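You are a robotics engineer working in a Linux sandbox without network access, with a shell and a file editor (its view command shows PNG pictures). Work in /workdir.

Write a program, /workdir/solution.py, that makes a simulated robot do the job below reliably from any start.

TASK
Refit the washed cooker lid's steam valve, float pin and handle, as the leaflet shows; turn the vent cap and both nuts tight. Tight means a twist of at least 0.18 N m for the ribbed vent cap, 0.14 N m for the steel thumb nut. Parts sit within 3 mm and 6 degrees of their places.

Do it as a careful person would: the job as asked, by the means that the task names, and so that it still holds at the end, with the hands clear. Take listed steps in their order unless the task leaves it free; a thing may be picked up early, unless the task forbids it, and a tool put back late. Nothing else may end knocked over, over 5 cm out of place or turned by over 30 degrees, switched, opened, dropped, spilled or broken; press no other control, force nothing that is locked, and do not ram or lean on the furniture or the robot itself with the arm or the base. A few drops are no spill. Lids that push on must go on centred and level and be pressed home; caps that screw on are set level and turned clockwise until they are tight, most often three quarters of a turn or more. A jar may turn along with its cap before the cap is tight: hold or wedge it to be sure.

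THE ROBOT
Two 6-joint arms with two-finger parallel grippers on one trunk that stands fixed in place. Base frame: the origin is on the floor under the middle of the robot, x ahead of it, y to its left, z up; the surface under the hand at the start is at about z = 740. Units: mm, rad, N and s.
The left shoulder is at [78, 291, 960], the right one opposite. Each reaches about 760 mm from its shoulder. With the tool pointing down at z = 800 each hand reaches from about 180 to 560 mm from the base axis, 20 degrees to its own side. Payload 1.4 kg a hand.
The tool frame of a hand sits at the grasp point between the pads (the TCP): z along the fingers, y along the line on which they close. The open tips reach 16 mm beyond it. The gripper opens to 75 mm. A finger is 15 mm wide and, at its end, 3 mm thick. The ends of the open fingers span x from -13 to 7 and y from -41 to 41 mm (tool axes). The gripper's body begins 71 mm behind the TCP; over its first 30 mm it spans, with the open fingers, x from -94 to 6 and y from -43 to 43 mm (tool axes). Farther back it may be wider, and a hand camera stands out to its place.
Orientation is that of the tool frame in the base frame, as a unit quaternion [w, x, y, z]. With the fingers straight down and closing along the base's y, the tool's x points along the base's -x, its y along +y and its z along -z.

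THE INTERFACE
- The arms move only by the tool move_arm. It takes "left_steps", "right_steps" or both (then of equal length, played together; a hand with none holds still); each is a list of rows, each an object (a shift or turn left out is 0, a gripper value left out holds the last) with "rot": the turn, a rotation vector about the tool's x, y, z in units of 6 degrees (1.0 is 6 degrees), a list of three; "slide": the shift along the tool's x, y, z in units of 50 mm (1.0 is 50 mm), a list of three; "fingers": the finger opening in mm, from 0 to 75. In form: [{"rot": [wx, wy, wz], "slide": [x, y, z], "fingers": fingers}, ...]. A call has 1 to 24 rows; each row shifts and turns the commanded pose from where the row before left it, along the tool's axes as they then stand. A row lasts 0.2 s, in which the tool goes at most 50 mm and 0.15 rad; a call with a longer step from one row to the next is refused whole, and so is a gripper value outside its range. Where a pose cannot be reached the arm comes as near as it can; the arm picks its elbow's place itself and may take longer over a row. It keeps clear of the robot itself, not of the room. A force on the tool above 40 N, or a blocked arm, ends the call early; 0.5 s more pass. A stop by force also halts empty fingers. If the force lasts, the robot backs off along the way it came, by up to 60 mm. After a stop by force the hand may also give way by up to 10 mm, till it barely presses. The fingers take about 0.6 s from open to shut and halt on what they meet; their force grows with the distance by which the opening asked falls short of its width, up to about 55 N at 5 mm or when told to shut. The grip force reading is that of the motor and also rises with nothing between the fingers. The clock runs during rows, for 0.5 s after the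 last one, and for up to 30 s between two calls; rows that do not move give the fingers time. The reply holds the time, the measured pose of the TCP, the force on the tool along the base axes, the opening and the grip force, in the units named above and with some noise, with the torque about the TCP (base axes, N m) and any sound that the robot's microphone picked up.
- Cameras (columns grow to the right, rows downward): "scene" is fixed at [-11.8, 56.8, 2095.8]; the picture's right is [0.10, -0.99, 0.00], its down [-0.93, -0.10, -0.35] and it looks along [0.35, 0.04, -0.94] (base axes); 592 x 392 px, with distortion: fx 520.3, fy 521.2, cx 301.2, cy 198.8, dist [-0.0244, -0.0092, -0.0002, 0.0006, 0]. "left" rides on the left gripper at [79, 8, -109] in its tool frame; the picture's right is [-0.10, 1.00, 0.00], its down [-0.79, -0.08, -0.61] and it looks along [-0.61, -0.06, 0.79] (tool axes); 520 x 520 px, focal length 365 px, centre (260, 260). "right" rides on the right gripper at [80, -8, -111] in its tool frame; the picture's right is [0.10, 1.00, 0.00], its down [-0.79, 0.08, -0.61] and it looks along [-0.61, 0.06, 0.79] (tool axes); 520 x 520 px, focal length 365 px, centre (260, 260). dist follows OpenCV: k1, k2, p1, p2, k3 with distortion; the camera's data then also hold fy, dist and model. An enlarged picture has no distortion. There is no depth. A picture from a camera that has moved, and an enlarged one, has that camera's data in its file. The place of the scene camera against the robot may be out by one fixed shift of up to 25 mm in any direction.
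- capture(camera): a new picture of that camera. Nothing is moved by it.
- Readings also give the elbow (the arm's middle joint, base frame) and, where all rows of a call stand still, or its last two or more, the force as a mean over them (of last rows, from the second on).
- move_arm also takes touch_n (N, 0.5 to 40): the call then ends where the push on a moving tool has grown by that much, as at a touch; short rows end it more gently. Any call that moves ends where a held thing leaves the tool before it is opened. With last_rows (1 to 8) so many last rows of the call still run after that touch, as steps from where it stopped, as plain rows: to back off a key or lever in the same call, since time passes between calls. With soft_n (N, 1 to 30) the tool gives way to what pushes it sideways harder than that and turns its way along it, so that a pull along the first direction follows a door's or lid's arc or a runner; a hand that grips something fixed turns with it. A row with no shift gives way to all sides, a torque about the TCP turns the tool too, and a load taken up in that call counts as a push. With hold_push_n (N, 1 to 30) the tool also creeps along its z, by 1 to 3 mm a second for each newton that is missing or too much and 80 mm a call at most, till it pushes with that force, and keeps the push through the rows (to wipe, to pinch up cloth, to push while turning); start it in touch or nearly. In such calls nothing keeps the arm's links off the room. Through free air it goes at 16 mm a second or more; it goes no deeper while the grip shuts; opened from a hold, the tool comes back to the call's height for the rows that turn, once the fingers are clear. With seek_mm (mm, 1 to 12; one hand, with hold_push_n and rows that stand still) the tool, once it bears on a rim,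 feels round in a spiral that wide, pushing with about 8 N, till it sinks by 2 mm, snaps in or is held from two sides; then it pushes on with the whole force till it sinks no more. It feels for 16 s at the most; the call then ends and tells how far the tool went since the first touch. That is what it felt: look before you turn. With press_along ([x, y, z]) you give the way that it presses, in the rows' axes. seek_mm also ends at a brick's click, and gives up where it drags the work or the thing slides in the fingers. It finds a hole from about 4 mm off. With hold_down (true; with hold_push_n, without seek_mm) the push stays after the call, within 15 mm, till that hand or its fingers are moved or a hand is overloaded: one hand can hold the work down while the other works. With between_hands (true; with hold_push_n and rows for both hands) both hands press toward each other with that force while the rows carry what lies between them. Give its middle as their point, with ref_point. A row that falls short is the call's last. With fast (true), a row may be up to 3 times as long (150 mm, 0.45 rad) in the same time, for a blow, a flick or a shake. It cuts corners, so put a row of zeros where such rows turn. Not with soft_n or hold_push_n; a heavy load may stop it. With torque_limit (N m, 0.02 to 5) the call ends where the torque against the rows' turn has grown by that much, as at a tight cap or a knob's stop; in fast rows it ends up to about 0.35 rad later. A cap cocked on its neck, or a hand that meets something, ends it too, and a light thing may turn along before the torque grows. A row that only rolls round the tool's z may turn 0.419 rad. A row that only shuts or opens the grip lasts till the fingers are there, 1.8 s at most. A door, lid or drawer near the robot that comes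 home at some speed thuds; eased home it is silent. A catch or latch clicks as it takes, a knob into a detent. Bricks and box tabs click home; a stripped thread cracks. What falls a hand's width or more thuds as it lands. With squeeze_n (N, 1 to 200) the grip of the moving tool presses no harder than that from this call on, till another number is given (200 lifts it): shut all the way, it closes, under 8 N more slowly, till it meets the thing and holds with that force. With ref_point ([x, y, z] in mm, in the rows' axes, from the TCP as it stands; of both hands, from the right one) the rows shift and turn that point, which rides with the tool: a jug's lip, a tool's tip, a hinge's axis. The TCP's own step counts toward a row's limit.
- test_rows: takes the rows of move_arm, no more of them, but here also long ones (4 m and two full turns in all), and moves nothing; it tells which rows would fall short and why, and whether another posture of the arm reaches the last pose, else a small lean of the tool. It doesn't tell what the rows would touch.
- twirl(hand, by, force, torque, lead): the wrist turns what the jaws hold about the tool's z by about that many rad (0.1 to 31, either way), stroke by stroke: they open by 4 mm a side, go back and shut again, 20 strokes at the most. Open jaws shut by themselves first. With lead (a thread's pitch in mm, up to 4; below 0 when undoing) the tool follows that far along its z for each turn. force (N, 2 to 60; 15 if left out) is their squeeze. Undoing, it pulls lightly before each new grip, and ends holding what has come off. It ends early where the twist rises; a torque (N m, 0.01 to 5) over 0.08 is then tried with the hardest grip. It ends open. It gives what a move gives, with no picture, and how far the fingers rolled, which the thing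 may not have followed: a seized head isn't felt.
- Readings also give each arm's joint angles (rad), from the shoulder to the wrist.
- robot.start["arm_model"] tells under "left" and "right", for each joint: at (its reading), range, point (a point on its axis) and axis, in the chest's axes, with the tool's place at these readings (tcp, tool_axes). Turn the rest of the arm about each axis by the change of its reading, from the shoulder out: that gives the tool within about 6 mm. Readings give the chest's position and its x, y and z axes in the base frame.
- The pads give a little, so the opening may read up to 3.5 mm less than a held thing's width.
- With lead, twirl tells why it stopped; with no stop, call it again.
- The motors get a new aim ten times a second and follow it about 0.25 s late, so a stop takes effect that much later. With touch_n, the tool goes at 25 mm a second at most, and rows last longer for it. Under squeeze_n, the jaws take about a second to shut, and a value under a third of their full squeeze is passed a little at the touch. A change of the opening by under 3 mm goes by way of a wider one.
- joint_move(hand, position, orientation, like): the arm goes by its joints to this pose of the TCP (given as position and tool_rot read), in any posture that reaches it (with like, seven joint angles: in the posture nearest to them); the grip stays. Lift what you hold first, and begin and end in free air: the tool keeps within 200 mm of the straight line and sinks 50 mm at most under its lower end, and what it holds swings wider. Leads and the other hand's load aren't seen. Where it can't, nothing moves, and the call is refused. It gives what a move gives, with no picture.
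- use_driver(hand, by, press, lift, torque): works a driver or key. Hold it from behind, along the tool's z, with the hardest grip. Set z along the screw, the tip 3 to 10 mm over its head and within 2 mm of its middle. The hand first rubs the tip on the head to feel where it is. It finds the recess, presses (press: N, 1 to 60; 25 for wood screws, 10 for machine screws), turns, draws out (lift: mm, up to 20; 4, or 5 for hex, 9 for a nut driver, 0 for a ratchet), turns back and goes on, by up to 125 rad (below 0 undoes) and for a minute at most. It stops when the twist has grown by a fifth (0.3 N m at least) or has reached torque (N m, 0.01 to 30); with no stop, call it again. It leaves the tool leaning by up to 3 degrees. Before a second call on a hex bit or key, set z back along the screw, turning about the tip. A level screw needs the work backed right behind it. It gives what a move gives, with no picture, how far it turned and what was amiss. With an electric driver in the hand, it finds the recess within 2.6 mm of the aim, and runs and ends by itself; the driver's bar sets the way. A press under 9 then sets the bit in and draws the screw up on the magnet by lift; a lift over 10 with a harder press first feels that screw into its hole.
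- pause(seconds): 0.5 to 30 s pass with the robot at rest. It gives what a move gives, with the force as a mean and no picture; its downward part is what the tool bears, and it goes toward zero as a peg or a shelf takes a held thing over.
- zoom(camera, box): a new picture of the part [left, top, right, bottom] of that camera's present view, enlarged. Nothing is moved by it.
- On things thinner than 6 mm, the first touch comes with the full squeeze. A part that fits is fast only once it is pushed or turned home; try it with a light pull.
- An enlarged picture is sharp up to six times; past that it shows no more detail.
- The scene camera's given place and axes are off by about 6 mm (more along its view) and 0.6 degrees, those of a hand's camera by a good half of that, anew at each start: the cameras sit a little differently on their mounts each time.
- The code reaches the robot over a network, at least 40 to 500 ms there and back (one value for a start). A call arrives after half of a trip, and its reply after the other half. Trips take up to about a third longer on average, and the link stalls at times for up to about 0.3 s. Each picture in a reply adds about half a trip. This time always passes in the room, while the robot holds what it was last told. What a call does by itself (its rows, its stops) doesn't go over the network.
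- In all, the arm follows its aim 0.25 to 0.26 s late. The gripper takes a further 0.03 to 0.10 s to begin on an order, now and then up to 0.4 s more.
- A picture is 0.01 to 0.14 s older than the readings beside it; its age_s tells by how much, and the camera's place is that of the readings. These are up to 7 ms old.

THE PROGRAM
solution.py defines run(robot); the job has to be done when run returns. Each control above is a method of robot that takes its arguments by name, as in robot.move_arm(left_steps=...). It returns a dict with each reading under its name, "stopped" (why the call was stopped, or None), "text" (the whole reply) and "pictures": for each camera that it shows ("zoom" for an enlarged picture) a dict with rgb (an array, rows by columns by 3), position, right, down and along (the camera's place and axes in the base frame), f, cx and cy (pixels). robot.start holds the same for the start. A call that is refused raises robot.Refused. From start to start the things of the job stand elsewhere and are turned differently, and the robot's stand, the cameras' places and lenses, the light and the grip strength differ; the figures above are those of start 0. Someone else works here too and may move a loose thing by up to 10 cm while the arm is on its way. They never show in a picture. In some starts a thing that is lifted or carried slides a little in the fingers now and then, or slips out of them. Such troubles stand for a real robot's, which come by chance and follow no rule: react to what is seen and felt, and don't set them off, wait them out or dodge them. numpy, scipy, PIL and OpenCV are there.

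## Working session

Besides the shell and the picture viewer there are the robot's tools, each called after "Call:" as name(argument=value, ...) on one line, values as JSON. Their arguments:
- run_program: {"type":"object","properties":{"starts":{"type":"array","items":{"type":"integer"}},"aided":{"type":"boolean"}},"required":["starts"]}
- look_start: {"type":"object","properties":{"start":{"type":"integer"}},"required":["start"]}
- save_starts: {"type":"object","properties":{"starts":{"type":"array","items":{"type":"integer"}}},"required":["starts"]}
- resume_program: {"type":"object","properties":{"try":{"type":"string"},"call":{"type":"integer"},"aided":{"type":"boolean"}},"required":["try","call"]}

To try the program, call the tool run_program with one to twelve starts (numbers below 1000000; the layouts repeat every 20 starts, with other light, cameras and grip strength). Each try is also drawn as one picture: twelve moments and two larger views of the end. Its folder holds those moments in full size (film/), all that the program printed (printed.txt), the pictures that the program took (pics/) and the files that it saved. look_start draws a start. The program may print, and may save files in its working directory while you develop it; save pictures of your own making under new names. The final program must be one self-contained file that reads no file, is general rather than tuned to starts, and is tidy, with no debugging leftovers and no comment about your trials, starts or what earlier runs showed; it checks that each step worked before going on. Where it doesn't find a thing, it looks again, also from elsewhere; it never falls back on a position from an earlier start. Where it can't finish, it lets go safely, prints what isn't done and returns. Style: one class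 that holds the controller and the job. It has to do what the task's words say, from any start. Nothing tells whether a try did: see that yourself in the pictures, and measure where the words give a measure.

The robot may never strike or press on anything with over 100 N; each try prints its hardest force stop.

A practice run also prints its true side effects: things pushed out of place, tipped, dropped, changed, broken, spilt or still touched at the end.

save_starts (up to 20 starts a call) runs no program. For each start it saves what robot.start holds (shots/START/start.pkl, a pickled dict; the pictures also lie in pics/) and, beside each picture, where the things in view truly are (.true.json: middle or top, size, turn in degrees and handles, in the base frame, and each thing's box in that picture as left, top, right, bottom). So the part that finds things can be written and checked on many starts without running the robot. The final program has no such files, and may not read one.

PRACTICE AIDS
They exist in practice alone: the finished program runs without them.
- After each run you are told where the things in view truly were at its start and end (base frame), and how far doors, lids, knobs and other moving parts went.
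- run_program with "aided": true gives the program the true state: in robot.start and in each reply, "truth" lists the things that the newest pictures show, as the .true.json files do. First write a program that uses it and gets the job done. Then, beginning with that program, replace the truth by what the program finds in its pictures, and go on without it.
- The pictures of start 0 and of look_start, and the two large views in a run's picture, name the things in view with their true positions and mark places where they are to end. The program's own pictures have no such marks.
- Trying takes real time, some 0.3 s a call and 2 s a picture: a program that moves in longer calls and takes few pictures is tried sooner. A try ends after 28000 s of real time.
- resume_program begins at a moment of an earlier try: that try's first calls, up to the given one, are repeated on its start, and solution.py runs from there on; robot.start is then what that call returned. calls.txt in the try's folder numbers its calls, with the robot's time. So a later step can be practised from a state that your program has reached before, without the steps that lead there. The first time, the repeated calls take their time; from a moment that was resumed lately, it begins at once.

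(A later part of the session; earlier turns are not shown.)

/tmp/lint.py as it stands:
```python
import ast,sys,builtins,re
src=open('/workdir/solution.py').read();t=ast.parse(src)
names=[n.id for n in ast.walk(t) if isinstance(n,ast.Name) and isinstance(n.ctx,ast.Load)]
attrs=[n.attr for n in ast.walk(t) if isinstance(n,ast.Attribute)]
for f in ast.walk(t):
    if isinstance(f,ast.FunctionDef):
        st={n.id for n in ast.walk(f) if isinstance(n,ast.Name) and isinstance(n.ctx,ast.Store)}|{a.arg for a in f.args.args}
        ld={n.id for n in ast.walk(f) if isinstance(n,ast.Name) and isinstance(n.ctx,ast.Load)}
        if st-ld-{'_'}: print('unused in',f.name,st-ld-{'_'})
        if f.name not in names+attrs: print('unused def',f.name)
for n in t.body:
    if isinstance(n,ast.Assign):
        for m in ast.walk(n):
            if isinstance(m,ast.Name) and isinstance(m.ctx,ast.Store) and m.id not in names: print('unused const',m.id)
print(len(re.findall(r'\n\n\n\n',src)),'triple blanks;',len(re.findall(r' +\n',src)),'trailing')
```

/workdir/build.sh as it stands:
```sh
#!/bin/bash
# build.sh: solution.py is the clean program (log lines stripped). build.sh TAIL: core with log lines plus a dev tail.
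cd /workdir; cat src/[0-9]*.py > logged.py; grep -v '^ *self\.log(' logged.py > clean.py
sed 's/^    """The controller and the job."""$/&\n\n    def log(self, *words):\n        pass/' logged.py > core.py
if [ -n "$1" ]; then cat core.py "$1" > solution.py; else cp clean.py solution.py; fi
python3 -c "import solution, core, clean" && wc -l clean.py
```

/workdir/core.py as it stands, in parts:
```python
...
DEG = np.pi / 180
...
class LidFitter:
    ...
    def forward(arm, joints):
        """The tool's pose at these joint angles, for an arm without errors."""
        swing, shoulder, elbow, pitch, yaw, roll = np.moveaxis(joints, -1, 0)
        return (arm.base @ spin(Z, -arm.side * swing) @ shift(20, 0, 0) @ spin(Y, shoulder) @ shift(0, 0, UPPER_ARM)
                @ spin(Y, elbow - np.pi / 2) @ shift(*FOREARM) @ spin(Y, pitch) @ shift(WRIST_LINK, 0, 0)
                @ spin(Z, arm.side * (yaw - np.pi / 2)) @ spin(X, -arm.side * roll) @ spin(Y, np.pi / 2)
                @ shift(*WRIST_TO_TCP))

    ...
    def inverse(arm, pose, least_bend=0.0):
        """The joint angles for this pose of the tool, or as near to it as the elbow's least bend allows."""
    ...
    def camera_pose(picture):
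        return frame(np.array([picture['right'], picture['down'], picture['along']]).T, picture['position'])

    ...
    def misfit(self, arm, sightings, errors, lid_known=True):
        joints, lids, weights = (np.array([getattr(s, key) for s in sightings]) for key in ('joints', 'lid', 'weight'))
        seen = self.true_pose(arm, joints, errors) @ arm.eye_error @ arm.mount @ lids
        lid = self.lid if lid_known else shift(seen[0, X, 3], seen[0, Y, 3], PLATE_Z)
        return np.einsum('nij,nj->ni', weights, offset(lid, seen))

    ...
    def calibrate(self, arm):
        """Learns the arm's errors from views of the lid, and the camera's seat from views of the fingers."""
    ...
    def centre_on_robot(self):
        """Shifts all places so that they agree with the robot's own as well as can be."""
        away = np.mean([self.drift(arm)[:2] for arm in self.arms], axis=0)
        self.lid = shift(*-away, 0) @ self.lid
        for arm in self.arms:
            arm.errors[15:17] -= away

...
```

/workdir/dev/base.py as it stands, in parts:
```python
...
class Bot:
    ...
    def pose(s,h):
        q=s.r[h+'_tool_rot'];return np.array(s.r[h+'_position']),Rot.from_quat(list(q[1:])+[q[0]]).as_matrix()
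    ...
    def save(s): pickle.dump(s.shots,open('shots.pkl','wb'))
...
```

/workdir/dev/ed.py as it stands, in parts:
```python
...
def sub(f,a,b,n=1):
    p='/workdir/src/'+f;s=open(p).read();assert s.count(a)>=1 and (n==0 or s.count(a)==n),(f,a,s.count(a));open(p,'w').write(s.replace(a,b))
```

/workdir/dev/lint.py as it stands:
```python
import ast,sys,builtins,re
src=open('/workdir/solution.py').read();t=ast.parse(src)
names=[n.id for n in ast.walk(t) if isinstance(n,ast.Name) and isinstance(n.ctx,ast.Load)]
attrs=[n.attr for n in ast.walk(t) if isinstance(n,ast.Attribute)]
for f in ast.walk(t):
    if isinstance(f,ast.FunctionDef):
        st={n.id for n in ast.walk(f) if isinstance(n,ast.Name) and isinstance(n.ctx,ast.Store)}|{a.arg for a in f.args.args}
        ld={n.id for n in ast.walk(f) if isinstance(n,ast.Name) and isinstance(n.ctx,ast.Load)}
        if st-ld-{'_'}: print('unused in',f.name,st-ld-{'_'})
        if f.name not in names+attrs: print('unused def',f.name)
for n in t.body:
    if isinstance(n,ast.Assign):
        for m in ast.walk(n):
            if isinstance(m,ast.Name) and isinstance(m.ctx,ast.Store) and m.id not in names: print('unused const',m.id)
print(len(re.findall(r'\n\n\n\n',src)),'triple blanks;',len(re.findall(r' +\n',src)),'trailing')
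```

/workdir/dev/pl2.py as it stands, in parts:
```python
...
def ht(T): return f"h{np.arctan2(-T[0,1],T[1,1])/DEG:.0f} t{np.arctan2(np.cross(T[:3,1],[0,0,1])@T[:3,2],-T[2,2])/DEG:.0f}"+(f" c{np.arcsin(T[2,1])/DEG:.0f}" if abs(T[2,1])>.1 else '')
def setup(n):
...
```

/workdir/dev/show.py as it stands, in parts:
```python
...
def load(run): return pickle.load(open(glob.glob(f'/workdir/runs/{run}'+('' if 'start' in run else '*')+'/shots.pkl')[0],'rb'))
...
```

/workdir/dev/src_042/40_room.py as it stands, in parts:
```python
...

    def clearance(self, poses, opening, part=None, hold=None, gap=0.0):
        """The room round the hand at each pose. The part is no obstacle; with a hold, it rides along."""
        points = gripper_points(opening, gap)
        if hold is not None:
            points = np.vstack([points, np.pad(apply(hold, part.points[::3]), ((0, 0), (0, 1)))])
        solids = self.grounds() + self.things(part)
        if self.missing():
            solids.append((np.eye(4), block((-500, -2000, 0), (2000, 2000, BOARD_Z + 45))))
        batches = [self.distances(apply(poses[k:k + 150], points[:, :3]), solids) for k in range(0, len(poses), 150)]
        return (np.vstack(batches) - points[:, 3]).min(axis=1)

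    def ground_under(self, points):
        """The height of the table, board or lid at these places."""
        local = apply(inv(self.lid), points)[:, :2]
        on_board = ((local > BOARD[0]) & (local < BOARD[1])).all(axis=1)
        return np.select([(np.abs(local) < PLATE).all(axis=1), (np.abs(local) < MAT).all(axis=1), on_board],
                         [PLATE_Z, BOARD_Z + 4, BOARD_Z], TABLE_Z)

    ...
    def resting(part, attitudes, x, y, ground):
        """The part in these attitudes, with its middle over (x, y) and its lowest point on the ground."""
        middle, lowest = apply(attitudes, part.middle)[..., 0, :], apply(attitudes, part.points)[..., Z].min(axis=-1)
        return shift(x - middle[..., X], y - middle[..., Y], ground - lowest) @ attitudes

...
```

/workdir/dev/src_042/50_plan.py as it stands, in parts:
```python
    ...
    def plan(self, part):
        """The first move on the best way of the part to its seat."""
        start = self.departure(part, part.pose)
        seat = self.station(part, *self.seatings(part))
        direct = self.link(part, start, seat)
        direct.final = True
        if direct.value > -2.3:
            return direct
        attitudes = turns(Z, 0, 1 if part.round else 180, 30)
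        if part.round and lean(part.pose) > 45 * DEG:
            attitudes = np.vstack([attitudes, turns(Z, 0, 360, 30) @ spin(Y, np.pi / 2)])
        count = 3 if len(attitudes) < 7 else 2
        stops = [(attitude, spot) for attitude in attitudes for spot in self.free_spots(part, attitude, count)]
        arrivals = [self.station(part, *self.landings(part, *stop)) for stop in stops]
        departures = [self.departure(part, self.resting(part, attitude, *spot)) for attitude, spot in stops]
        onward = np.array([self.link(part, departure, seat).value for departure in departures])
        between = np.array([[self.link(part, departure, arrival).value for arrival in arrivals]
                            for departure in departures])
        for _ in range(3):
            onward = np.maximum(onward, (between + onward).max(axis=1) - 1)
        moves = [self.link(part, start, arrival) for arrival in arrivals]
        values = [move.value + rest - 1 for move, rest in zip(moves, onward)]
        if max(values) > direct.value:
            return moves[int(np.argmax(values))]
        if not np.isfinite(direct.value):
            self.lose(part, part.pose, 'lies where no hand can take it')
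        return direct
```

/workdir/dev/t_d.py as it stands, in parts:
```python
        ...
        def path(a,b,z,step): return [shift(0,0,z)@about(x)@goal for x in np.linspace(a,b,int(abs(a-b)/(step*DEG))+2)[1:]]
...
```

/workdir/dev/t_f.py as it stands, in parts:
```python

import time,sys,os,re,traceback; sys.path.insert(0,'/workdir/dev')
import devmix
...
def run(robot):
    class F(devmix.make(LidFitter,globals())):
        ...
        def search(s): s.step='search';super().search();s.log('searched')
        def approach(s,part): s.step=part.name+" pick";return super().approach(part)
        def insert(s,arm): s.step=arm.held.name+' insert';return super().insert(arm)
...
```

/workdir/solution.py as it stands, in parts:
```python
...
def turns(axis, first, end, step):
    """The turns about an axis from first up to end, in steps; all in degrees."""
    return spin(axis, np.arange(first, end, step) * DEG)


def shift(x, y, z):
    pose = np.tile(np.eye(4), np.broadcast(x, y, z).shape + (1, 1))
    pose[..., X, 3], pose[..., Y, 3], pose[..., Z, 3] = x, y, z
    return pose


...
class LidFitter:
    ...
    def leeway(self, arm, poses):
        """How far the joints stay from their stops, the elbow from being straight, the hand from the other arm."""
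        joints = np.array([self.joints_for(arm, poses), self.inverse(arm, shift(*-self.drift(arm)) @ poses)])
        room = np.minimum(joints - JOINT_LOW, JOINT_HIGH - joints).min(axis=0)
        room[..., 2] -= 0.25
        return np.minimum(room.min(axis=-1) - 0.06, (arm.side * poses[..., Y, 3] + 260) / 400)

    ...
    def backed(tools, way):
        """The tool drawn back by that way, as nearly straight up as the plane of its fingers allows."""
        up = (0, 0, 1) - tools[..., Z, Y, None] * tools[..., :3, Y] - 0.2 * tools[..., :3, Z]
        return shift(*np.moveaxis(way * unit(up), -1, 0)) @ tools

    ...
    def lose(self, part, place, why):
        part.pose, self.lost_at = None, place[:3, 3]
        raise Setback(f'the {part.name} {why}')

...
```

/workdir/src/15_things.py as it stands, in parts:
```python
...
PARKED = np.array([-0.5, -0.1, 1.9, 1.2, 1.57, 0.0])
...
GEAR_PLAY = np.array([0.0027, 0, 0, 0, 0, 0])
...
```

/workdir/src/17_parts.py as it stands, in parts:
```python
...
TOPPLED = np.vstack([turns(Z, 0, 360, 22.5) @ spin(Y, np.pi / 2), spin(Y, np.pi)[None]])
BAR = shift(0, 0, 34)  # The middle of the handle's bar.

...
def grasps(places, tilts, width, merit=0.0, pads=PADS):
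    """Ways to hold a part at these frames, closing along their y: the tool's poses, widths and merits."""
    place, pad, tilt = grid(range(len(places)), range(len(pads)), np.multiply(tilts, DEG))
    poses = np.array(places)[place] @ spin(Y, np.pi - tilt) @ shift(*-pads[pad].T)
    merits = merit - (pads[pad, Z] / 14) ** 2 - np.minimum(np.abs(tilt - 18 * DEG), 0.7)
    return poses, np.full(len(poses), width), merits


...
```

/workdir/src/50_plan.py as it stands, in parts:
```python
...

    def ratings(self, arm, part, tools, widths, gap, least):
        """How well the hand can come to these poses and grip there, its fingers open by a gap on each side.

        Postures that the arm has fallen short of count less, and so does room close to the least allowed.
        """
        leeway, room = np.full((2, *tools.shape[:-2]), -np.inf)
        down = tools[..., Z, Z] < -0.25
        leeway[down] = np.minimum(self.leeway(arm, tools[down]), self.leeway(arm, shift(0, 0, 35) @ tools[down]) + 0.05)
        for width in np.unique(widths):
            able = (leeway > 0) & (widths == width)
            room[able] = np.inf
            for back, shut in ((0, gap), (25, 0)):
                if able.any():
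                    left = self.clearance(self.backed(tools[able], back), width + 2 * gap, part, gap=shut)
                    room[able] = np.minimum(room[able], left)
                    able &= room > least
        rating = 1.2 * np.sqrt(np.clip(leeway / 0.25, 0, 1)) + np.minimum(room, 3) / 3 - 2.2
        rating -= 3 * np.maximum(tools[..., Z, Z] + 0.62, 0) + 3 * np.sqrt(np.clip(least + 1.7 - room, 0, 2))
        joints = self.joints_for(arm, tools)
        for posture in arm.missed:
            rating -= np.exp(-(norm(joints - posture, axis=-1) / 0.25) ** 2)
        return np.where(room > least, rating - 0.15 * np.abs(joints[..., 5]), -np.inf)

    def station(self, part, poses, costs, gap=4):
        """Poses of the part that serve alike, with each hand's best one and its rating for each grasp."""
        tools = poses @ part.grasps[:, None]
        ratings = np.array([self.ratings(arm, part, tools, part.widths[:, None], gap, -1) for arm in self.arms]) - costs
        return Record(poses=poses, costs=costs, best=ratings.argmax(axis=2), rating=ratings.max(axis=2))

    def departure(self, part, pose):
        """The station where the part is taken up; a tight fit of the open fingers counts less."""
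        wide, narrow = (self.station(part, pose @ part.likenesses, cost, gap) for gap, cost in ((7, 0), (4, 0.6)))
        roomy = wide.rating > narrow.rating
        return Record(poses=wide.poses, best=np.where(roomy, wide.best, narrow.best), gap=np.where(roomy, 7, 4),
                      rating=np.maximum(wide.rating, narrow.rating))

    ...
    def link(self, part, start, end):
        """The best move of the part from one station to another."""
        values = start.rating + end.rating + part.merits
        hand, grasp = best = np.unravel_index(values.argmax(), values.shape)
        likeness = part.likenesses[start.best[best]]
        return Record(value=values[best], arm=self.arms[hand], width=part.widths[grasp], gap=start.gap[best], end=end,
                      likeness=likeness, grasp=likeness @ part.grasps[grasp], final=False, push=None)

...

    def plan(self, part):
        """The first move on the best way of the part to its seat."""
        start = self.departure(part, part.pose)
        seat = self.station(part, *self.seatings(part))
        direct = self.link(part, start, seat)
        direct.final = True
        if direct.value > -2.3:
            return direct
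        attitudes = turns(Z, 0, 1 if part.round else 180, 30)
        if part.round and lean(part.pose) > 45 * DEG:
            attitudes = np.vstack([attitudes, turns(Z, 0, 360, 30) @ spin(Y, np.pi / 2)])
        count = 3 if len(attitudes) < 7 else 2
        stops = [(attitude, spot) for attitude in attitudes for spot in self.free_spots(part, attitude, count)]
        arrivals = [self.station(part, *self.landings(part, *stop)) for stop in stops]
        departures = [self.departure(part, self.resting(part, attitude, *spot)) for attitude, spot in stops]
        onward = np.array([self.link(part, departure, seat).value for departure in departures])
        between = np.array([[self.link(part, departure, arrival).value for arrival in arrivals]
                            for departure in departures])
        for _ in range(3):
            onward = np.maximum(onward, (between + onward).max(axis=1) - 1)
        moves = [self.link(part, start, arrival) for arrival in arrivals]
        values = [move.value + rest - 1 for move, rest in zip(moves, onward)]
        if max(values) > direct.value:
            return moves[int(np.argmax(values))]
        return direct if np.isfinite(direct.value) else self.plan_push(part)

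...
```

```bash
cd /workdir && ls runs/043_start256/film; python3 - <<'EOF'
from PIL import Image
import glob
f=sorted(glob.glob('/workdir/runs/043_start256/film/*'))
a=Image.open(f[0]);print(a.size)
b=Image.open(f[10])
W=Image.new('RGB',(a.width*2,a.height));W.paste(a,(0,0));W.paste(b,(a.width,0));W.save('/tmp/a.png')
EOF
```

```text
00_0s.png
01_49s.png
02_105s.png
03_166s.png
04_260s.png
05_404s.png
06_557s.png
07_724s.png
08_896s.png
09_1110s.png
10_1375s.png
11_1637s.png
(640, 400)
```

View /tmp/a.png

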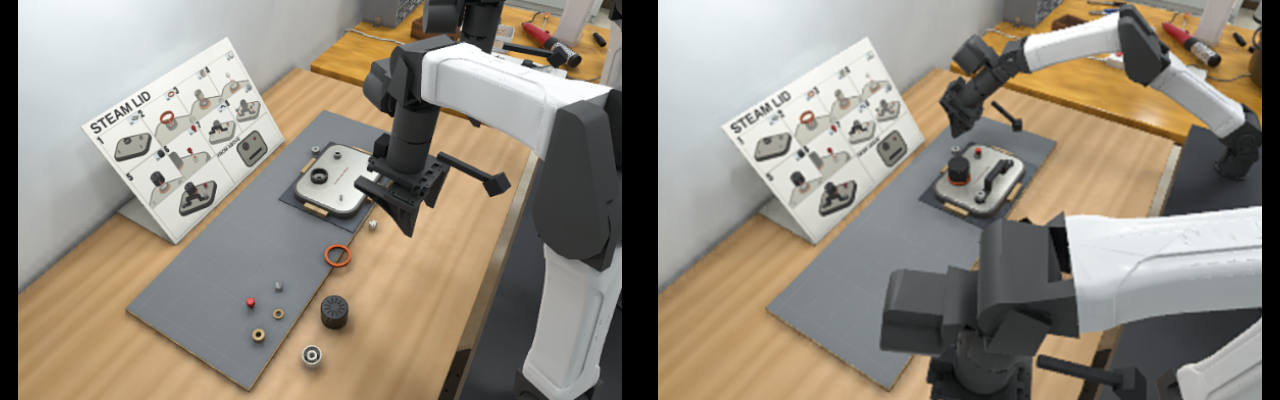

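```bash
cd /workdir && rm -rf dev/src_push && mv src dev/src_push && cp -r dev/src_042 src && sed -i 's/def approach(s,part): s.step=part.name+" pick";return super().approach(part)/def pick(s,part): s.step=part.name+" pick";return super().pick(part)/' dev/t_f.py && ./build.sh && cmp solution.py dev/clean_042.py && python3 - <<'EOF'
import sys;sys.path.insert(0,'/workdir/dev')
from ed import sub
sub('17_parts.py','''BAR = shift(0, 0, 34)''','''FINE_TURNS = (turns(Z, -5, 6, 5)[:, None] @ turns(Y, -2, 3, 1)).reshape(-1, 4, 4)
BAR = shift(0, 0, 34)''')
sub('40_room.py','''    def clearance(self, poses, opening, part=None, hold=None, gap=0.0):
        """The room round the hand at each pose. The part is no obstacle; with a hold, it rides along."""
''','''    def clearance(self, poses, opening, part=None, hold=None, gap=0.0, trim=0.0):
        """The room round the hand at each pose, its berth cut by trim.

        The part is no obstacle; with a hold, it rides along.
        """
''')
sub('40_room.py','(np.vstack(batches) - points[:, 3]).min(axis=1)','(np.vstack(batches) - np.maximum(points[:, 3] - trim, 0)).min(axis=1)')
sub('50_plan.py','def ratings(self, arm, part, tools, widths, gap, least):','def ratings(self, arm, part, tools, widths, gap, least, trim=0):')
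sub('50_plan.py','part, gap=shut)','part, gap=shut, trim=trim)')
sub('50_plan.py','def station(self, part, poses, costs, gap=4):','def station(self, part, poses, costs, gap=4, trim=0):')
sub('50_plan.py','''        tools = poses @ part.grasps[:, None]
        ratings = np.array([self.ratings(arm, part, tools, part.widths[:, None], gap, -1) for arm in self.arms]) - costs
''','''        tools, widths = poses @ part.grasps[:, None], part.widths[:, None]
        ratings = np.array([self.ratings(arm, part, tools, widths, gap, -1, trim) for arm in self.arms]) - costs
''')
sub('50_plan.py','''    def departure(self, part, pose):
        """The station where the part is taken up; a tight fit of the open fingers counts less."""
        wide, narrow = (self.station(part, pose @ part.likenesses, cost, gap) for gap, cost in ((7, 0), (4, 0.6)))
        roomy = wide.rating > narrow.rating
        return Record(poses=wide.poses, best=''','''    def departure(self, part, pose, trim=0):
        """The station where the part is taken up; a tight fit of the open fingers counts less."""
        likenesses = (part.likenesses[:, None] @ FINE_TURNS).reshape(-1, 4, 4) if trim else part.likenesses
        wide, narrow = (self.station(part, pose @ likenesses, cost, gap, trim) for gap, cost in ((7, 0), (4, 0.6)))
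        roomy = wide.rating > narrow.rating
        return Record(likenesses=likenesses, best=''')
sub('50_plan.py','likeness = part.likenesses[start.best[best]]','likeness = start.likenesses[start.best[best]]')
sub('50_plan.py','''    def plan(self, part):
        """The first move on the best way of the part to its seat."""
        start = self.departure(part, part.pose)
''','''    def plan(self, part, trim=0):
        """The first move on the best way of the part to its seat.

        Where there is none, the grasps are sought in finer steps and with a trimmed berth round the hand.
        """
        start = self.departure(part, part.pose, trim)
''')
sub('50_plan.py','''        if not np.isfinite(direct.value):
            self.lose(part, part.pose, 'lies where no hand can take it')
        return direct
''','''        if np.isfinite(direct.value):
            return direct
        if trim > 6:
            self.lose(part, part.pose, 'lies where no hand can take it')
        return self.plan(part, trim + 3.5)
''')
EOF
./build.sh; cp dev/clean_042.py solution.py
cat > dev/map2.py <<'EOF'
import sys;sys.path.insert(0,'/workdir/dev')
from pl2 import *
n,k=int(sys.argv[1]),int(sys.argv[2])
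s=setup(n)
for p in s.parts[:k]: p.pose=s.lid@p.seat
p=s.parts[k]
for xy in sys.argv[3:]:
    x,y=map(float,xy.split(','));t0=time.time()
    g=s.ground_under(np.array([[x,y,0.]]))[0];p.pose=P=s.resting(p,np.eye(4),x,y,g)
    try: m=s.plan(p)
    except Setback: print(xy,g,'none',round(time.time()-t0));continue
    T=P@m.grasp
    print(xy,g,m.arm.name,round(m.value,1),m.final,ht(T),T[:3,3],'gap',m.gap,'leeway',s.leeway(m.arm,T).round(2),'room',s.clearance(np.array([T,s.backed(T,12),s.backed(T,25),s.backed(T,50)]),m.width+2*m.gap,p),round(time.time()-t0),flush=True)
EOF
python3 dev/map2.py 16 7 701,-59 690,-50 680,-50 680,-75 700,-25 710,-50 720,-75 720,-100 730,-100 710,0 725,30 740,-120 660,-30 665,0
```

```text
1592 clean.py
1602 clean.py
701,-59 752.0 right -4.9 True h10 t49 [693.43 -60.34 778.7 ] gap 7 leeway 0.0 room [-6.19 -3.59 -5.46  6.13] 10
690,-50 752.0 none 10
680,-50 752.0 none 10
680,-75 752.0 right -7.6 True h40 t48 [674.52 -79.6  780.83] gap 7 leeway 0.23 room [-1.55  2.24  4.98 17.78] 7
700,-25 752.0 left -5.4 True h-35 t59 [692.09 -19.46 779.14] gap 7 leeway 0.01 room [-5.46 -3.67 -0.29 17.31] 10
710,-50 752.0 none 9
720,-75 752.0 none 9
720,-100 752.0 right -5.9 True h50 t59 [ 713.8  -107.39  779.14] gap 7 leeway 0.0 room [-6.3   4.59 10.92 29.16] 9
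730,-100 752.0 none 9
710,0 752.0 left -5.5 True h-25 t58 [701.68   3.88 779.3 ] gap 7 leeway 0.02 room [-2.78  7.35 12.76 27.63] 6
725,30 752.0 left -5.1 True h-20 t59 [715.93  33.3  779.14] gap 7 leeway 0.04 room [-5.46  6.39 19.24 43.39] 9
740,-120 752.0 right -5.0 True h35 t57 [ 731.69 -125.82  779.47] gap 7 leeway 0.01 room [-5.36 -2.18  6.12 28.16] 9
660,-30 756.0 none 9
665,0 756.0 left -5.4 True h-20 t48 [658.28   2.45 784.83] gap 4 leeway 0.13 room [-1.44  2.54  7.02 20.02] 6
```

```bash
cd /workdir; sed -n '700,979p' runs/043_start256/calls.txt | awk '{printf "%s:%s:%s ", $1, $2, substr($4,1,4)} END {print ""}'; ls runs/043_start256/pics | sort -n | tail -3; cat dev/devmix.py
```

```text
700:1136.1:move 701:1136.4:zoom 702:1137.6:join 703:1138.9:move 704:1140.1:move 705:1141.3:move 706:1142.6:move 707:1150.0:move 708:1151.3:move 709:1156.7:move 710:1157.0:zoom 711:1158.3:join 712:1159.5:move 713:1160.7:move 714:1162.0:move 715:1163.2:move 716:1171.4:move 717:1172.6:move 718:1178.1:move 719:1178.4:zoom 720:1179.7:join 721:1180.9:move 722:1182.1:move 723:1183.3:move 724:1184.4:move 725:1189.9:move 726:1191.1:move 727:1196.5:move 728:1196.8:zoom 729:1198.0:join 730:1199.2:move 731:1200.4:move 732:1201.7:move 733:1202.8:move 734:1209.0:move 735:1210.2:move 736:1215.6:move 737:1216.0:zoom 738:1217.2:join 739:1218.4:move 740:1219.6:move 741:1220.7:move 742:1221.9:move 743:1228.1:move 744:1229.3:move 745:1234.6:move 746:1234.9:zoom 747:1236.1:join 748:1237.3:move 749:1238.5:move 750:1239.7:move 751:1240.9:move 752:1247.1:move 753:1248.3:move 754:1253.8:move 755:1254.0:zoom 756:1255.2:join 757:1256.4:move 758:1257.6:move 759:1258.8:move 760:1260.0:move 761:1266.2:move 762:1267.5:move 763:1272.9:move 764:1273.2:zoom 765:1274.5:join 766:1275.6:move 767:1276.8:move 768:1278.0:move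 769:1279.2:move 770:1285.0:move 771:1286.3:move 772:1291.7:move 773:1292.0:zoom 774:1293.3:join 775:1294.6:move 776:1295.9:move 777:1297.1:move 778:1298.3:move 779:1299.5:move 780:1306.1:move 781:1307.3:move 782:1309.5:move 783:1309.8:zoom 784:1311.1:join 785:1312.3:move 786:1313.5:move 787:1314.8:move 788:1315.9:move 789:1318.2:move 790:1319.4:move 791:1321.0:move 792:1321.3:zoom 793:1322.5:join 794:1323.7:move 795:1325.3:move 796:1327.7:move 797:1328.9:move 798:1330.5:move 799:1330.8:zoom 800:1332.0:join 801:1333.2:move 802:1334.4:move 803:1335.7:move 804:1336.9:move 805:1339.5:move 806:1340.8:move 807:1342.3:move 808:1342.6:zoom 809:1343.9:join 810:1345.1:move 811:1346.3:move 812:1347.5:move 813:1348.7:move 814:1351.6:move 815:1353.2:move 816:1355.0:move 817:1356.6:move 818:1359.0:move 819:1360.0:join 820:1361.3:paus 821:1362.6:paus 822:1363.0:capt 823:1363.4:zoom 824:1368.3:move 825:1369.4:join 826:1370.7:paus 827:1375.3:move 828:1376.4:join 829:1377.7:paus 830:1377.9:zoom 831:1379.6:move 832:1381.3:move 833:1383.0:move 834:1385.8:move 835:1386.8:join 836:1388.1:paus 837:1388.4:capt 838:1388.8:zoom 839:1394.2:move 840:1395.2:join 841:1396.5:paus 842:1396.8:capt 843:1397.4:zoom 844:1398.0:zoom 845:1401.6:move 846:1402.6:join 847:1404.0:paus 848:1405.2:paus 849:1405.6:capt 850:1406.1:zoom 851:1411.1:move 852:1412.2:join 853:1413.4:paus 854:1413.7:capt 855:1414.1:zoom 856:1419.3:move 857:1420.3:join 858:1421.6:paus 859:1421.8:capt 860:1422.3:zoom 861:1427.9:move 862:1429.0:join 863:1430.3:paus 864:1430.6:capt 865:1431.0:zoom 866:1434.0:move 867:1435.0:join 868:1436.3:paus 869:1436.5:capt 870:1437.0:zoom 871:1443.0:move 872:1444.0:join 873:1445.2:paus 874:1445.5:capt 875:1446.0:zoom 876:1451.8:move 877:1452.7:join 878:1454.0:paus 879:1454.3:capt 880:1454.8:zoom 881:1459.8:move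 882:1460.8:join 883:1462.1:paus 884:1462.3:capt 885:1462.8:zoom 886:1468.5:move 887:1469.5:join 888:1470.8:paus 889:1471.1:capt 890:1471.6:zoom 891:1478.0:move 892:1479.0:join 893:1480.4:paus 894:1480.7:capt 895:1481.2:zoom 896:1481.9:zoom 897:1485.3:move 898:1486.3:join 899:1487.6:paus 900:1487.9:capt 901:1488.3:zoom 902:1493.7:move 903:1494.7:join 904:1496.1:paus 905:1496.4:capt 906:1496.9:zoom 907:1502.4:move 908:1503.4:join 909:1504.6:paus 910:1505.0:capt 911:1505.4:zoom 912:1510.8:move 913:1511.8:join 914:1513.1:paus 915:1513.4:capt 916:1513.9:zoom 917:1519.9:move 918:1520.9:join 919:1522.2:paus 920:1522.5:capt 921:1522.9:zoom 922:1528.4:move 923:1529.4:join 924:1530.7:paus 925:1531.0:capt 926:1531.6:zoom 927:1537.0:move 928:1538.0:join 929:1539.3:paus 930:1539.5:capt 931:1540.0:zoom 932:1545.4:move 933:1546.4:join 934:1547.6:paus 935:1548.0:capt 936:1548.5:zoom 937:1554.4:move 938:1555.3:join 939:1556.6:paus 940:1556.9:capt 941:1557.4:zoom 942:1562.4:move 943:1563.5:join 944:1564.8:paus 945:1565.1:capt 946:1565.6:zoom 947:1570.7:move 948:1571.7:join 949:1573.0:paus 950:1573.3:capt 951:1573.8:zoom 952:1579.0:move 953:1580.0:join 954:1581.4:paus 955:1581.7:capt 956:1582.2:zoom 957:1587.8:move 958:1588.8:join 959:1590.1:paus 960:1590.5:capt 961:1590.9:zoom 962:1596.7:move 963:1597.7:join 964:1599.1:paus 965:1599.3:capt 966:1599.8:zoom 967:1613.7:move 968:1614.6:join 969:1615.9:paus 970:1621.3:move 971:1622.4:join 972:1623.7:paus 973:1624.0:zoom 974:1625.8:move 975:1627.6:move 976:1629.2:move 977:1634.7:move 978:1635.7:join 979:1637.0:paus 
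1031_zoom.png
1039_zoom.json
1039_zoom.png
# dev-only mixin: logging, pictures with overlays, checkpoints
import pickle,time,os,json,numpy as np,cv2
np.set_printoptions(precision=2,suppress=True,linewidth=220)
class Count:
    def __init__(s,robot,owner): s._r=robot;s._o=owner;s.start=robot.start;s.Refused=robot.Refused;s.n=0
    def __getattr__(s,k):
        f=getattr(s._r,k)
        def g(**a):
            r=f(**a);s.n+=1
            if r.get('truth'): s._o.truth=r['truth']
            if k not in('zoom','capture'):
                h=a.get('hand') or ('left' if 'left_steps' in a else 'right')
                if r.get('stopped') or 'sound' in r['text'].lower() or 'hear' in r['text'].lower() or k=='twirl': s._o.log('  CALL',k,'stopped:',r.get('stopped'),r.get(h+'_joint angles'),r.get(h+'_position'),r.get(h+'_contact_force'),'|',[l for l in r['text'].split('\n') if not l.startswith(('left_','right_','chest','clock'))])
            return r
        return g
def make(Base,mod):
  class Dev(Base):
    def __init__(s,robot):
        s.f=open('log.txt','a');s.t0=time.time();s.truth=s.truth0=robot.start.get('truth');s.views=[];s.step='';s.last=None
        os.makedirs('v',exist_ok=True)
        c=Count(robot,s)
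        if 'left' not in c.start.get('pictures',{}) or 'right' not in c.start['pictures']: c.start=dict(c.start,pictures=pickle.load(open('/workdir/shots/0/start.pkl','rb'))['pictures'])
        super().__init__(c)
    def log(s,*a): print(f'[{s.robot.n if hasattr(s,"robot") else 0} {time.time()-s.t0:.0f}s]',*a,file=s.f,flush=True)
    def look(s,arm,point=None,span=0.):
        s.flush();v=super().look(arm,point,span);v.id=s.robot.n;v.arm=arm.name;v.fits=[];v.lid=s.lid;v.point=point;v.step=s.step;v.read=arm.read;v.mount=arm.mount;v.reply={k:x for k,x in s.reply.items() if k.startswith(arm.name)};s.last=v;return v
    def flush(s):
        v=s.last
        if v is not None:
            d={k:x for k,x in vars(v).items() if k not in('maps','mask','rgb')};d['png']=cv2.imencode('.png',v.rgb)[1]
            pickle.dump(d,open(f'v/{v.id:04d}.pkl','wb'))
        s.last=None
    def refine(s,sights,pose,guess,spread,screens=(),*a,**k):
        r=super().refine(sights,pose,guess,spread,screens,*a,**k)
        for v,shape in sights:
            if hasattr(v,'fits'):
                name='lid' if shape is mod['LID'] else next((p.name for p in s.parts if p.shape is shape),'other')
                v.fits.append(dict(name=name,pose=r.pose,score=r.score,spots=s.edge_marks(v,shape,r.pose,5,screens)[1].astype(np.float32)))
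        return r
    def save_state(s,tag='',**extra):
        s.take(s.robot.pause(seconds=0.5))
        st=dict(lid=s.lid,arms=s.arms,worker=s.worker and s.worker.name,lost_at=s.lost_at,parts=[{k:x for k,x in vars(p).items() if k in('name','pose','tight')} for p in s.parts],n=s.robot.n,truth0=s.truth0,tag=tag,extra=extra)
        pickle.dump(st,open(f'state_{s.robot.n}_{s.reply["clock"]:.1f}.pkl','wb'));s.log('STATE',s.robot.n,tag)
    def resume(s):
        import glob,re
        s.n=int(re.search(r'start(\d+)',os.getcwd())[1]);s.tag=None;c=s.reply['clock']
        if c<1: return False
        F=glob.glob(f'/workdir/runs/*_start{s.n}/state_*_*.pkl');path=min(F,key=lambda f:abs(float(f[:-4].split('_')[-1])-c))
        s.log('RESUME',path,c)
        st=pickle.load(open(path,'rb'));s.tag=st['tag'];s.extra=st['extra'];s.lid=st['lid'];s.arms=[type(a)(**{**vars(a),**vars(b)}) for a,b in zip(s.arms,st['arms'])];s.robot.n=st['n'];s.truth0=st['truth0']
        for p,d in zip(s.parts,st['parts']):
            for k,x in d.items():
                if k in('pose','tight'): setattr(p,k,x)
        s.worker=next((a for a in s.arms if a.name==st.get('worker')),None);s.lost_at=st.get('lost_at')
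        for a in s.arms:
            if a.held is not None: a.held=next(p for p in s.parts if p.name==a.held.name)
        return True
  return Dev
```

```bash
cd /workdir && ls runs/043_start256/pics/*.json | xargs -n1 basename | sort -n | head -30 | tr '\n' ' '; cat runs/043_start256/pics/$(ls runs/043_start256/pics | sort -n | grep json | sed -n 5p); sed -n 1,50p src/30_see.py; cat src/90_tail.py
```

```text
000_left.json 000_right.json 000_scene.json 010_right.json 015_right.json 020_right.json 025_right.json 030_right.json 035_right.json 040_right.json 045_right.json 046_zoom.json 055_left.json 060_left.json 065_left.json 070_left.json 076_left.json 081_left.json 086_left.json 091_left.json 092_zoom.json 097_left.json 098_zoom.json 099_zoom.json 100_zoom.json 101_zoom.json 103_zoom.json 108_left.json 109_zoom.json 110_zoom.json {"position": [358.5, -92.1, 1021.3], "right": [-0.0979, 0.9951, -0.0145], "down": [0.4892, 0.0608, 0.87], "along": [0.8667, 0.0781, -0.4928], "f": 364.8, "cx": 260.0, "cy": 260.0, "age_s": 0.027}    # Pictures, and fitting figures to their edges.

    @staticmethod
    def camera_pose(picture):
        return frame(np.array([picture['right'], picture['down'], picture['along']]).T, picture['position'])

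    def shoot(self, arm, point, span):
        if point is None:
            return self.robot.capture(camera=arm.name)['pictures'][arm.name]
        lens, spot = arm.lens, apply(inv(self.tool(arm) @ arm.eye_error @ arm.mount), point)[0]
        half = float(np.clip(lens.f * span / 2 / max(spot[Z], 1), lens.size / 12, lens.size / 2))
        u, v = np.clip(lens.centre + lens.f * spot[:2] / max(spot[Z], 1), half, lens.size - half).tolist()
        return self.robot.zoom(camera=arm.name, box=[u - half, v - half, u + half, v + half])['pictures']['zoom']

    def look(self, arm, point=None, span=0.0):
        """A picture from the hand at rest: its whole view, or span mm round a point, enlarged."""
        for _ in range(4):
            picture, tool = self.shoot(arm, point, span), self.tool(arm)
            if norm((arm.read @ arm.mount)[:3, 3] - picture['position']) < 2.2:
                break
            self.log('  moving', (arm.read @ arm.mount)[:3, 3] - picture['position'])
            self.take(self.robot.pause(seconds=0.7))
        view = Record(rgb=picture['rgb'], f=picture['f'], centre=np.array([picture['cx'], picture['cy']]) - 0.5,
                      pose=tool @ arm.eye_error @ arm.mount, tool=tool, joints=arm.joints, opening=arm.opening, maps={})
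        view.mask = self.gripper_mask(view)
        return view

    @staticmethod
    def pixels(view, points):
        seen = apply(inv(view.pose), points)
        return view.centre + view.f * seen[:, :2] / np.maximum(seen[:, 2:], 1)

    def gripper_mask(self, view):
        """The part of the picture that the gripper covers."""
        hulls = [[(x, y, z) for x in (-96, 8) for y in (-62, 62) for z in (-66, -100)]]
        for side in (1, -1):
            rings = [[(x, side * (view.opening / 2 + y), z) for x in (front, back) for y in (-0.7, thick)]
                     for z, front, back, thick in FINGER]
            hulls += [lower + upper for lower, upper in zip(rings, rings[1:])]
        return self.silhouette(view, [apply(view.tool, hull) for hull in hulls])

    def silhouette(self, view, hulls, brush=7):
        """The pixels that these hulls of points cover, painted with a brush that wide."""
        mask = np.zeros(view.rgb.shape[:2], np.uint8)
        for hull in hulls:
            cv2.fillConvexPoly(mask, cv2.convexHull(np.clip(self.pixels(view, hull), -2e4, 2e4).astype(np.int32)), 1)
        return cv2.dilate(mask, np.ones((brush, brush), np.uint8)) > 0

    @staticmethod
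    def hidden(shape, points, eye):


def run(robot):
    LidFitter(robot).run()
```

```bash
cd /workdir && cat > dev/recal.py <<'EOF'
# recal.py RUN_startN CLOCK NSEATED: a resume state from the calibration pictures of a clean try
import sys,json,os;sys.path.insert(0,'/workdir/dev')
from pl2 import *
from PIL import Image
d=f'/workdir/runs/{sys.argv[1]}/';n=int(sys.argv[1].split('start')[1])
def pic(f): return dict(json.load(open(f)),rgb=np.array(Image.open(f[:-4]+'png').convert('RGB')))
F=sorted(glob.glob(d+'pics/*.json'),key=lambda f:int(os.path.basename(f).split('_')[0]))
F=[f for f in F if '000_' not in os.path.basename(f)[:4]]
st=pickle.load(open(f'/workdir/shots/{n}/start.pkl','rb'))
class R(LidFitter):
    def travel(s,arm,goal,fingers=None):
        p=pic(F[0]);assert arm.name in F[0],F[0]
        T=s.camera_pose(p)@inv(arm.mount);T[:3,:3]=Rotation.from_matrix(T[:3,:3]).as_matrix()
        arm.read=T;m=s.inverse(arm,T);arm.joints=np.clip(arm.joints,m-GEAR_PLAY,m+GEAR_PLAY);arm.opening=fingers
    def call_on(s,arm): s.worker=arm
    def shoot(s,*a): return pic(F.pop(0))
s=R(Record(start=st))
for arm in s.arms[::-1]: s.calibrate(arm);arm.calibrated=True;print(arm.name,arm.errors[:6]/DEG,norm(s.misfit(arm,arm.sightings,arm.errors),axis=1),F[0])
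s.centre_on_robot();print(s.lid[:3,3])
for p in s.parts[:int(sys.argv[3])]: p.pose=s.lid@p.seat;p.tight=bool(p.twist)
for a in s.arms: a.aim=s.forward(a,PARKED);a.joints=PARKED.copy();a.read=a.aim
pickle.dump(dict(lid=s.lid,arms=s.arms,worker='right',lost_at=np.array([690.,-90,752]),parts=[dict(name=p.name,pose=p.pose,tight=p.tight) for p in s.parts],n=979,truth0=None,tag='x',extra={}),open(d+f'state_979_{sys.argv[2]}.pkl','wb'))
EOF
ls shots | tr '\n' ' '
```

```text
0 1 10 11 12 13 14 15 16 17 18 19 2 3 4 5 6 7 8 9 
```

Call:
save_starts(starts=[256])

```text
shots/256: start.pkl, pics/000_scene.true.json, pics/000_right.true.json, pics/000_left.true.json
```

```bash
cd /workdir && python3 dev/recal.py 043_start256 1637.0 7 && ./build.sh dev/t_f.py
```

```text
right [-0.24  0.35 -0.1   2.45 -1.67  2.47] [0.77 1.   0.53 0.48 1.01 0.94 0.69 1.04] /workdir/runs/043_start256/pics/055_left.json
left [ 0.35  0.05  0.44  0.19  1.27 -5.66] [0.78 0.88 1.28 1.56 1.41 0.83 0.96 1.45] /workdir/runs/043_start256/pics/097_left.json
[565.76 -84.88 777.5 ]
1602 clean.py
```

Call:
resume_program(try="043_start256", call=979)

```text
start 256: the program ran to its end; ended at 2014 s after 191 calls; force stops 0; side effects: none; picture: runs/045_start256/film.png
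truly, at the start (base frame, mm): orange sealing ring middle [463.0, 114.0, 756.0], turned -115.0 degrees; steam valve body middle [397.0, 326.0, 754.0], turned 173.0 degrees; steel valve ball middle [527.0, 238.0, 760.0], turned 74.0 degrees; red float pin middle [549.0, 299.0, 763.0], turned -169.0 degrees; bow handle middle [432.0, -155.0, 760.0], turned -84.0 degrees; ribbed vent cap middle [405.0, 232.0, 759.0], turned 105.0 degrees; steel thumb nut middle [676.0, -148.0, 759.0], turned -164.0 degrees; steel thumb nut middle [438.0, -4.0, 750.0], turned -84.0 degrees; spare cooker lid middle [565.0, -83.0, 776.0], turned -90.0 degrees; grey work board middle [610.0, 47.0, 755.0], turned -90.0 degrees
truly, at the end (base frame, mm): orange sealing ring middle [605.0, -48.0, 782.0], turned -85.0 degrees; steam valve body middle [606.0, -49.0, 792.0], turned 173.0 degrees; red float pin middle [605.0, -139.0, 790.0], turned 100.0 degrees; bow handle middle [525.0, -82.0, 798.0], turned -91.0 degrees; ribbed vent cap middle [606.0, -49.0, 805.0], turned 121.0 degrees; steel thumb nut middle [524.0, -154.0, 792.0], turned 168.0 degrees; steel thumb nut middle [527.0, -10.0, 792.0], turned 96.0 degrees
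The right nut stands firm against 0.32 N m
Done: the sealing ring, 0.0 mm and 0.0 degrees off
Done: the valve body, 0.0 mm and 0.0 degrees off
Done: the valve ball, 0.0 mm and 0.0 degrees off
Done: the vent cap, 0.0 mm and 0.0 degrees off
Done: the float pin, 0.0 mm and 0.0 degrees off
Done: the handle, 0.0 mm and 0.0 degrees off
Done: the left nut, 0.0 mm and 0.0 degrees off
Done: the right nut, 0.1 mm and 0.3 degrees off
```

```bash
cd /workdir && ./build.sh && grep -v "steer\|  kind\|TURN\|  sight" runs/045_start256/log.txt | cut -c1-200 | head -40; grep "steer" runs/045_start256/log.txt | cut -c1-120 | head -14; python3 /tmp/lint.py solution.py 2>&1 | tail; awk 'length>120' solution.py; diff solution.py dev/clean_042.py
```

```text
1602 clean.py
[0 0s] RESUME /workdir/runs/043_start256/state_979_1637.0.pkl 1637.0
[984 10s] FOUND right nut [702.72 -60.35 759.5 ] 0.0
[984 10s] searched
[985 11s] STATE 985 right nut
[985 11s] cpu 2
[985 21s] PLAN right nut right -4.67 final 21.72 7
[1000 47s]   clamp 19.5 53.9
[1002 51s]   hold right nut 0.72 [-0.04 -1.27  0.05  1.56  0.08  2.45] [16.68  0.12 25.3 ]
[1007 65s]   hold right nut 0.79 [-0.02 -0.07  0.02  0.22 -0.1  -0.35] [16.9   0.02 24.95]
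[1007 65s]   lid 0.73 0.77 [-0.18 -0.22 -0.94  0.35 -0.36  0.22]
[1017 85s]   hold right nut 0.81 [-0.03 -0.06  0.04  0.02  0.02 -0.06] [16.92  0.04 24.89]
[1017 85s]   lid 0.76 0.8 [-0.08 -0.29 -0.89 -0.11  0.06 -0.13]
[1017 85s]   miss [-0.1   0.1   0.23 -0.27 -0.31 16.65]
[1020 94s]   hold right nut 0.82 [ 0.13  0.04 -0.15  0.16 -0.02 -0.27] [17.07  0.02 24.62]
[1020 94s]   lid 0.71 0.78 [ 0.   -0.28 -0.45 -0.85 -0.31 -0.08]
[1020 94s] PECK right nut 0 -5.6 [-0.3  -0.01 -0.    0.43  0.14  6.04] [-0.8, -0.4, 1.0]
[1029 113s]   lid 0.85 0.89 [-0.04 -0.18 -1.05  0.7   0.23 -0.94]
[1029 114s] INSPECT right nut 0.59 189 [-0.2   0.32 -0.   -0.18  0.05  6.5 ] -2.0
[1030 115s] STATE 1030 right nut
[1030 115s] cpu 13
[1030 115s] STROKE right 217.5 tilt 15 [ 3.72  0.   21.14]
[1044 135s]   clamp 20.0 54.0
[1054 165s]   clamp 20.0 54.3
[1064 193s]   clamp 20.2 53.8
[1073 223s]   clamp 20.1 54.1
[1084 260s]   clamp 19.9 54.0
[1093 292s]   clamp 20.0 53.8
[1102 321s]   clamp 19.8 53.9
[1113 352s]   clamp 20.0 54.1
[1122 385s]   clamp 20.0 53.4
[1132 418s]   clamp 19.8 53.8
[1141 463s]   clamp 20.1 54.0
[1142 489s]   CALL move_arm stopped: stopped in row 19 (right hand): the torque grew by the amount asked; the commanded pose is now the measured one [0.318, 0.853, 0.0, 1.286, 0.702, 1.663, 0.244] [52
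[1150 501s]   clamp 20.6 53.8
[1158 520s]   clamp 20.5 54.0
[1167 537s]   lid 0.85 0.9 [-0.11 -0.12 -1.09  0.83 -0.27 -0.28]
[1167 537s] INSPECT right nut 0.59 186 [ 0.22 -0.18  0.   -0.01  0.04  0.06] -1.8
[1170 544s] END [] cpu 16
[979 0s]    steer travel
[985 21s]    steer travel
[991 35s]    steer [-0.06  0.48  0.08 -3.17  0.68 -2.95] sag [0. 0. 0. 0. 0. 0.]
[992 36s]    steer [ 0.04 -0.29  0.11  1.74  0.78  3.81] sag [ 0.99 -2.15  3.2  -1.51 -0.25  0.93]
[995 40s]    steer [-0.33  0.59 -0.02 -2.62 -1.3  -6.47] sag [ 1.   -1.52  0.    1.69 -0.49  0.06]
[996 42s]    steer [-0.08 -0.15 -0.04 -0.02 -0.35  0.6 ] sag [ 0.5  -0.76  0.    0.84 -0.25  0.03]
[998 44s]    steer [-0.24  0.08 -0.44 -0.13 -1.36 -3.79] sag [ 0.56 -2.4   2.87 -1.18  0.65 -0.45]
[999 46s]    steer [ 0.    0.08  0.24 -0.44  0.38  0.31] sag [ 0.58  0.11  3.29 -2.83  3.84  0.56]
[1002 51s]    steer travel
[1009 69s]    steer [ 0.04 -0.38  0.26  2.23  1.09  2.12] sag [ 0.6  -0.53  3.78 -2.3   2.43 -0.37]
[1010 71s]    steer [ 0.27 -0.3   0.04  1.77  1.17  2.13] sag [ 0.67 -0.37  1.12 -2.53  1.55 -2.  ]
[1012 76s]    steer [ 0.19 -0.05 -0.04  0.59  0.7   0.89] sag [ 0.72 -0.7  -0.9  -2.75  0.69 -1.3 ]
[1013 78s]    steer [-0.07 -0.51 -0.19  0.37 -0.73 -0.29] sag [ 0.85 -0.91 -1.97 -2.16  0.24 -0.18]
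[1014 80s]    steer [ 0.19 -0.05 -0.02  0.55  0.71  0.69] sag [ 0.97 -0.8   1.2  -5.36  2.47 -0.46]
unused def __init__
0 triple blanks; 0 trailing
180d179
< FINE_TURNS = (turns(Z, -5, 6, 5)[:, None] @ turns(Y, -2, 3, 1)).reshape(-1, 4, 4)
805,809c804,805
<     def clearance(self, poses, opening, part=None, hold=None, gap=0.0, trim=0.0):
<         """The room round the hand at each pose, its berth cut by trim.
< 
<         The part is no obstacle; with a hold, it rides along.
<         """
---
>     def clearance(self, poses, opening, part=None, hold=None, gap=0.0):
>         """The room round the hand at each pose. The part is no obstacle; with a hold, it rides along."""
817c813
<         return (np.vstack(batches) - np.maximum(points[:, 3] - trim, 0)).min(axis=1)
---
>         return (np.vstack(batches) - points[:, 3]).min(axis=1)
1096c1092
<     def ratings(self, arm, part, tools, widths, gap, least, trim=0):
---
>     def ratings(self, arm, part, tools, widths, gap, least):
1109c1105
<                     left = self.clearance(self.backed(tools[able], back), width + 2 * gap, part, gap=shut, trim=trim)
---
>                     left = self.clearance(self.backed(tools[able], back), width + 2 * gap, part, gap=shut)
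1119c1115
<     def station(self, part, poses, costs, gap=4, trim=0):
---
>     def station(self, part, poses, costs, gap=4):
1121,1122c1117,1118
<         tools, widths = poses @ part.grasps[:, None], part.widths[:, None]
<         ratings = np.array([self.ratings(arm, part, tools, widths, gap, -1, trim) for arm in self.arms]) - costs
---
>         tools = poses @ part.grasps[:, None]
>         ratings = np.array([self.ratings(arm, part, tools, part.widths[:, None], gap, -1) for arm in self.arms]) - costs
1125c1121
<     def departure(self, part, pose, trim=0):
---
>     def departure(self, part, pose):
1127,1128c1123
<         likenesses = (part.likenesses[:, None] @ FINE_TURNS).reshape(-1, 4, 4) if trim else part.likenesses
<         wide, narrow = (self.station(part, pose @ likenesses, cost, gap, trim) for gap, cost in ((7, 0), (4, 0.6)))
---
>         wide, narrow = (self.station(part, pose @ part.likenesses, cost, gap) for gap, cost in ((7, 0), (4, 0.6)))
1130c1125
<         return Record(likenesses=likenesses, best=np.where(roomy, wide.best, narrow.best), gap=np.where(roomy, 7, 4),
---
>         return Record(poses=wide.poses, best=np.where(roomy, wide.best, narrow.best), gap=np.where(roomy, 7, 4),
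1148c1143
<         likeness = start.likenesses[start.best[best]]
---
>         likeness = part.likenesses[start.best[best]]
1181,1186c1176,1178
<     def plan(self, part, trim=0):
<         """The first move on the best way of the part to its seat.
< 
<         Where there is none, the grasps are sought in finer steps and with a trimmed berth round the hand.
<         """
<         start = self.departure(part, part.pose, trim)
---
>     def plan(self, part):
>         """The first move on the best way of the part to its seat."""
>         start = self.departure(part, part.pose)
1208,1210c1200
<         if np.isfinite(direct.value):
<             return direct
<         if trim > 6:
---
>         if not np.isfinite(direct.value):
1212c1202
<         return self.plan(part, trim + 3.5)
---
>         return direct
```

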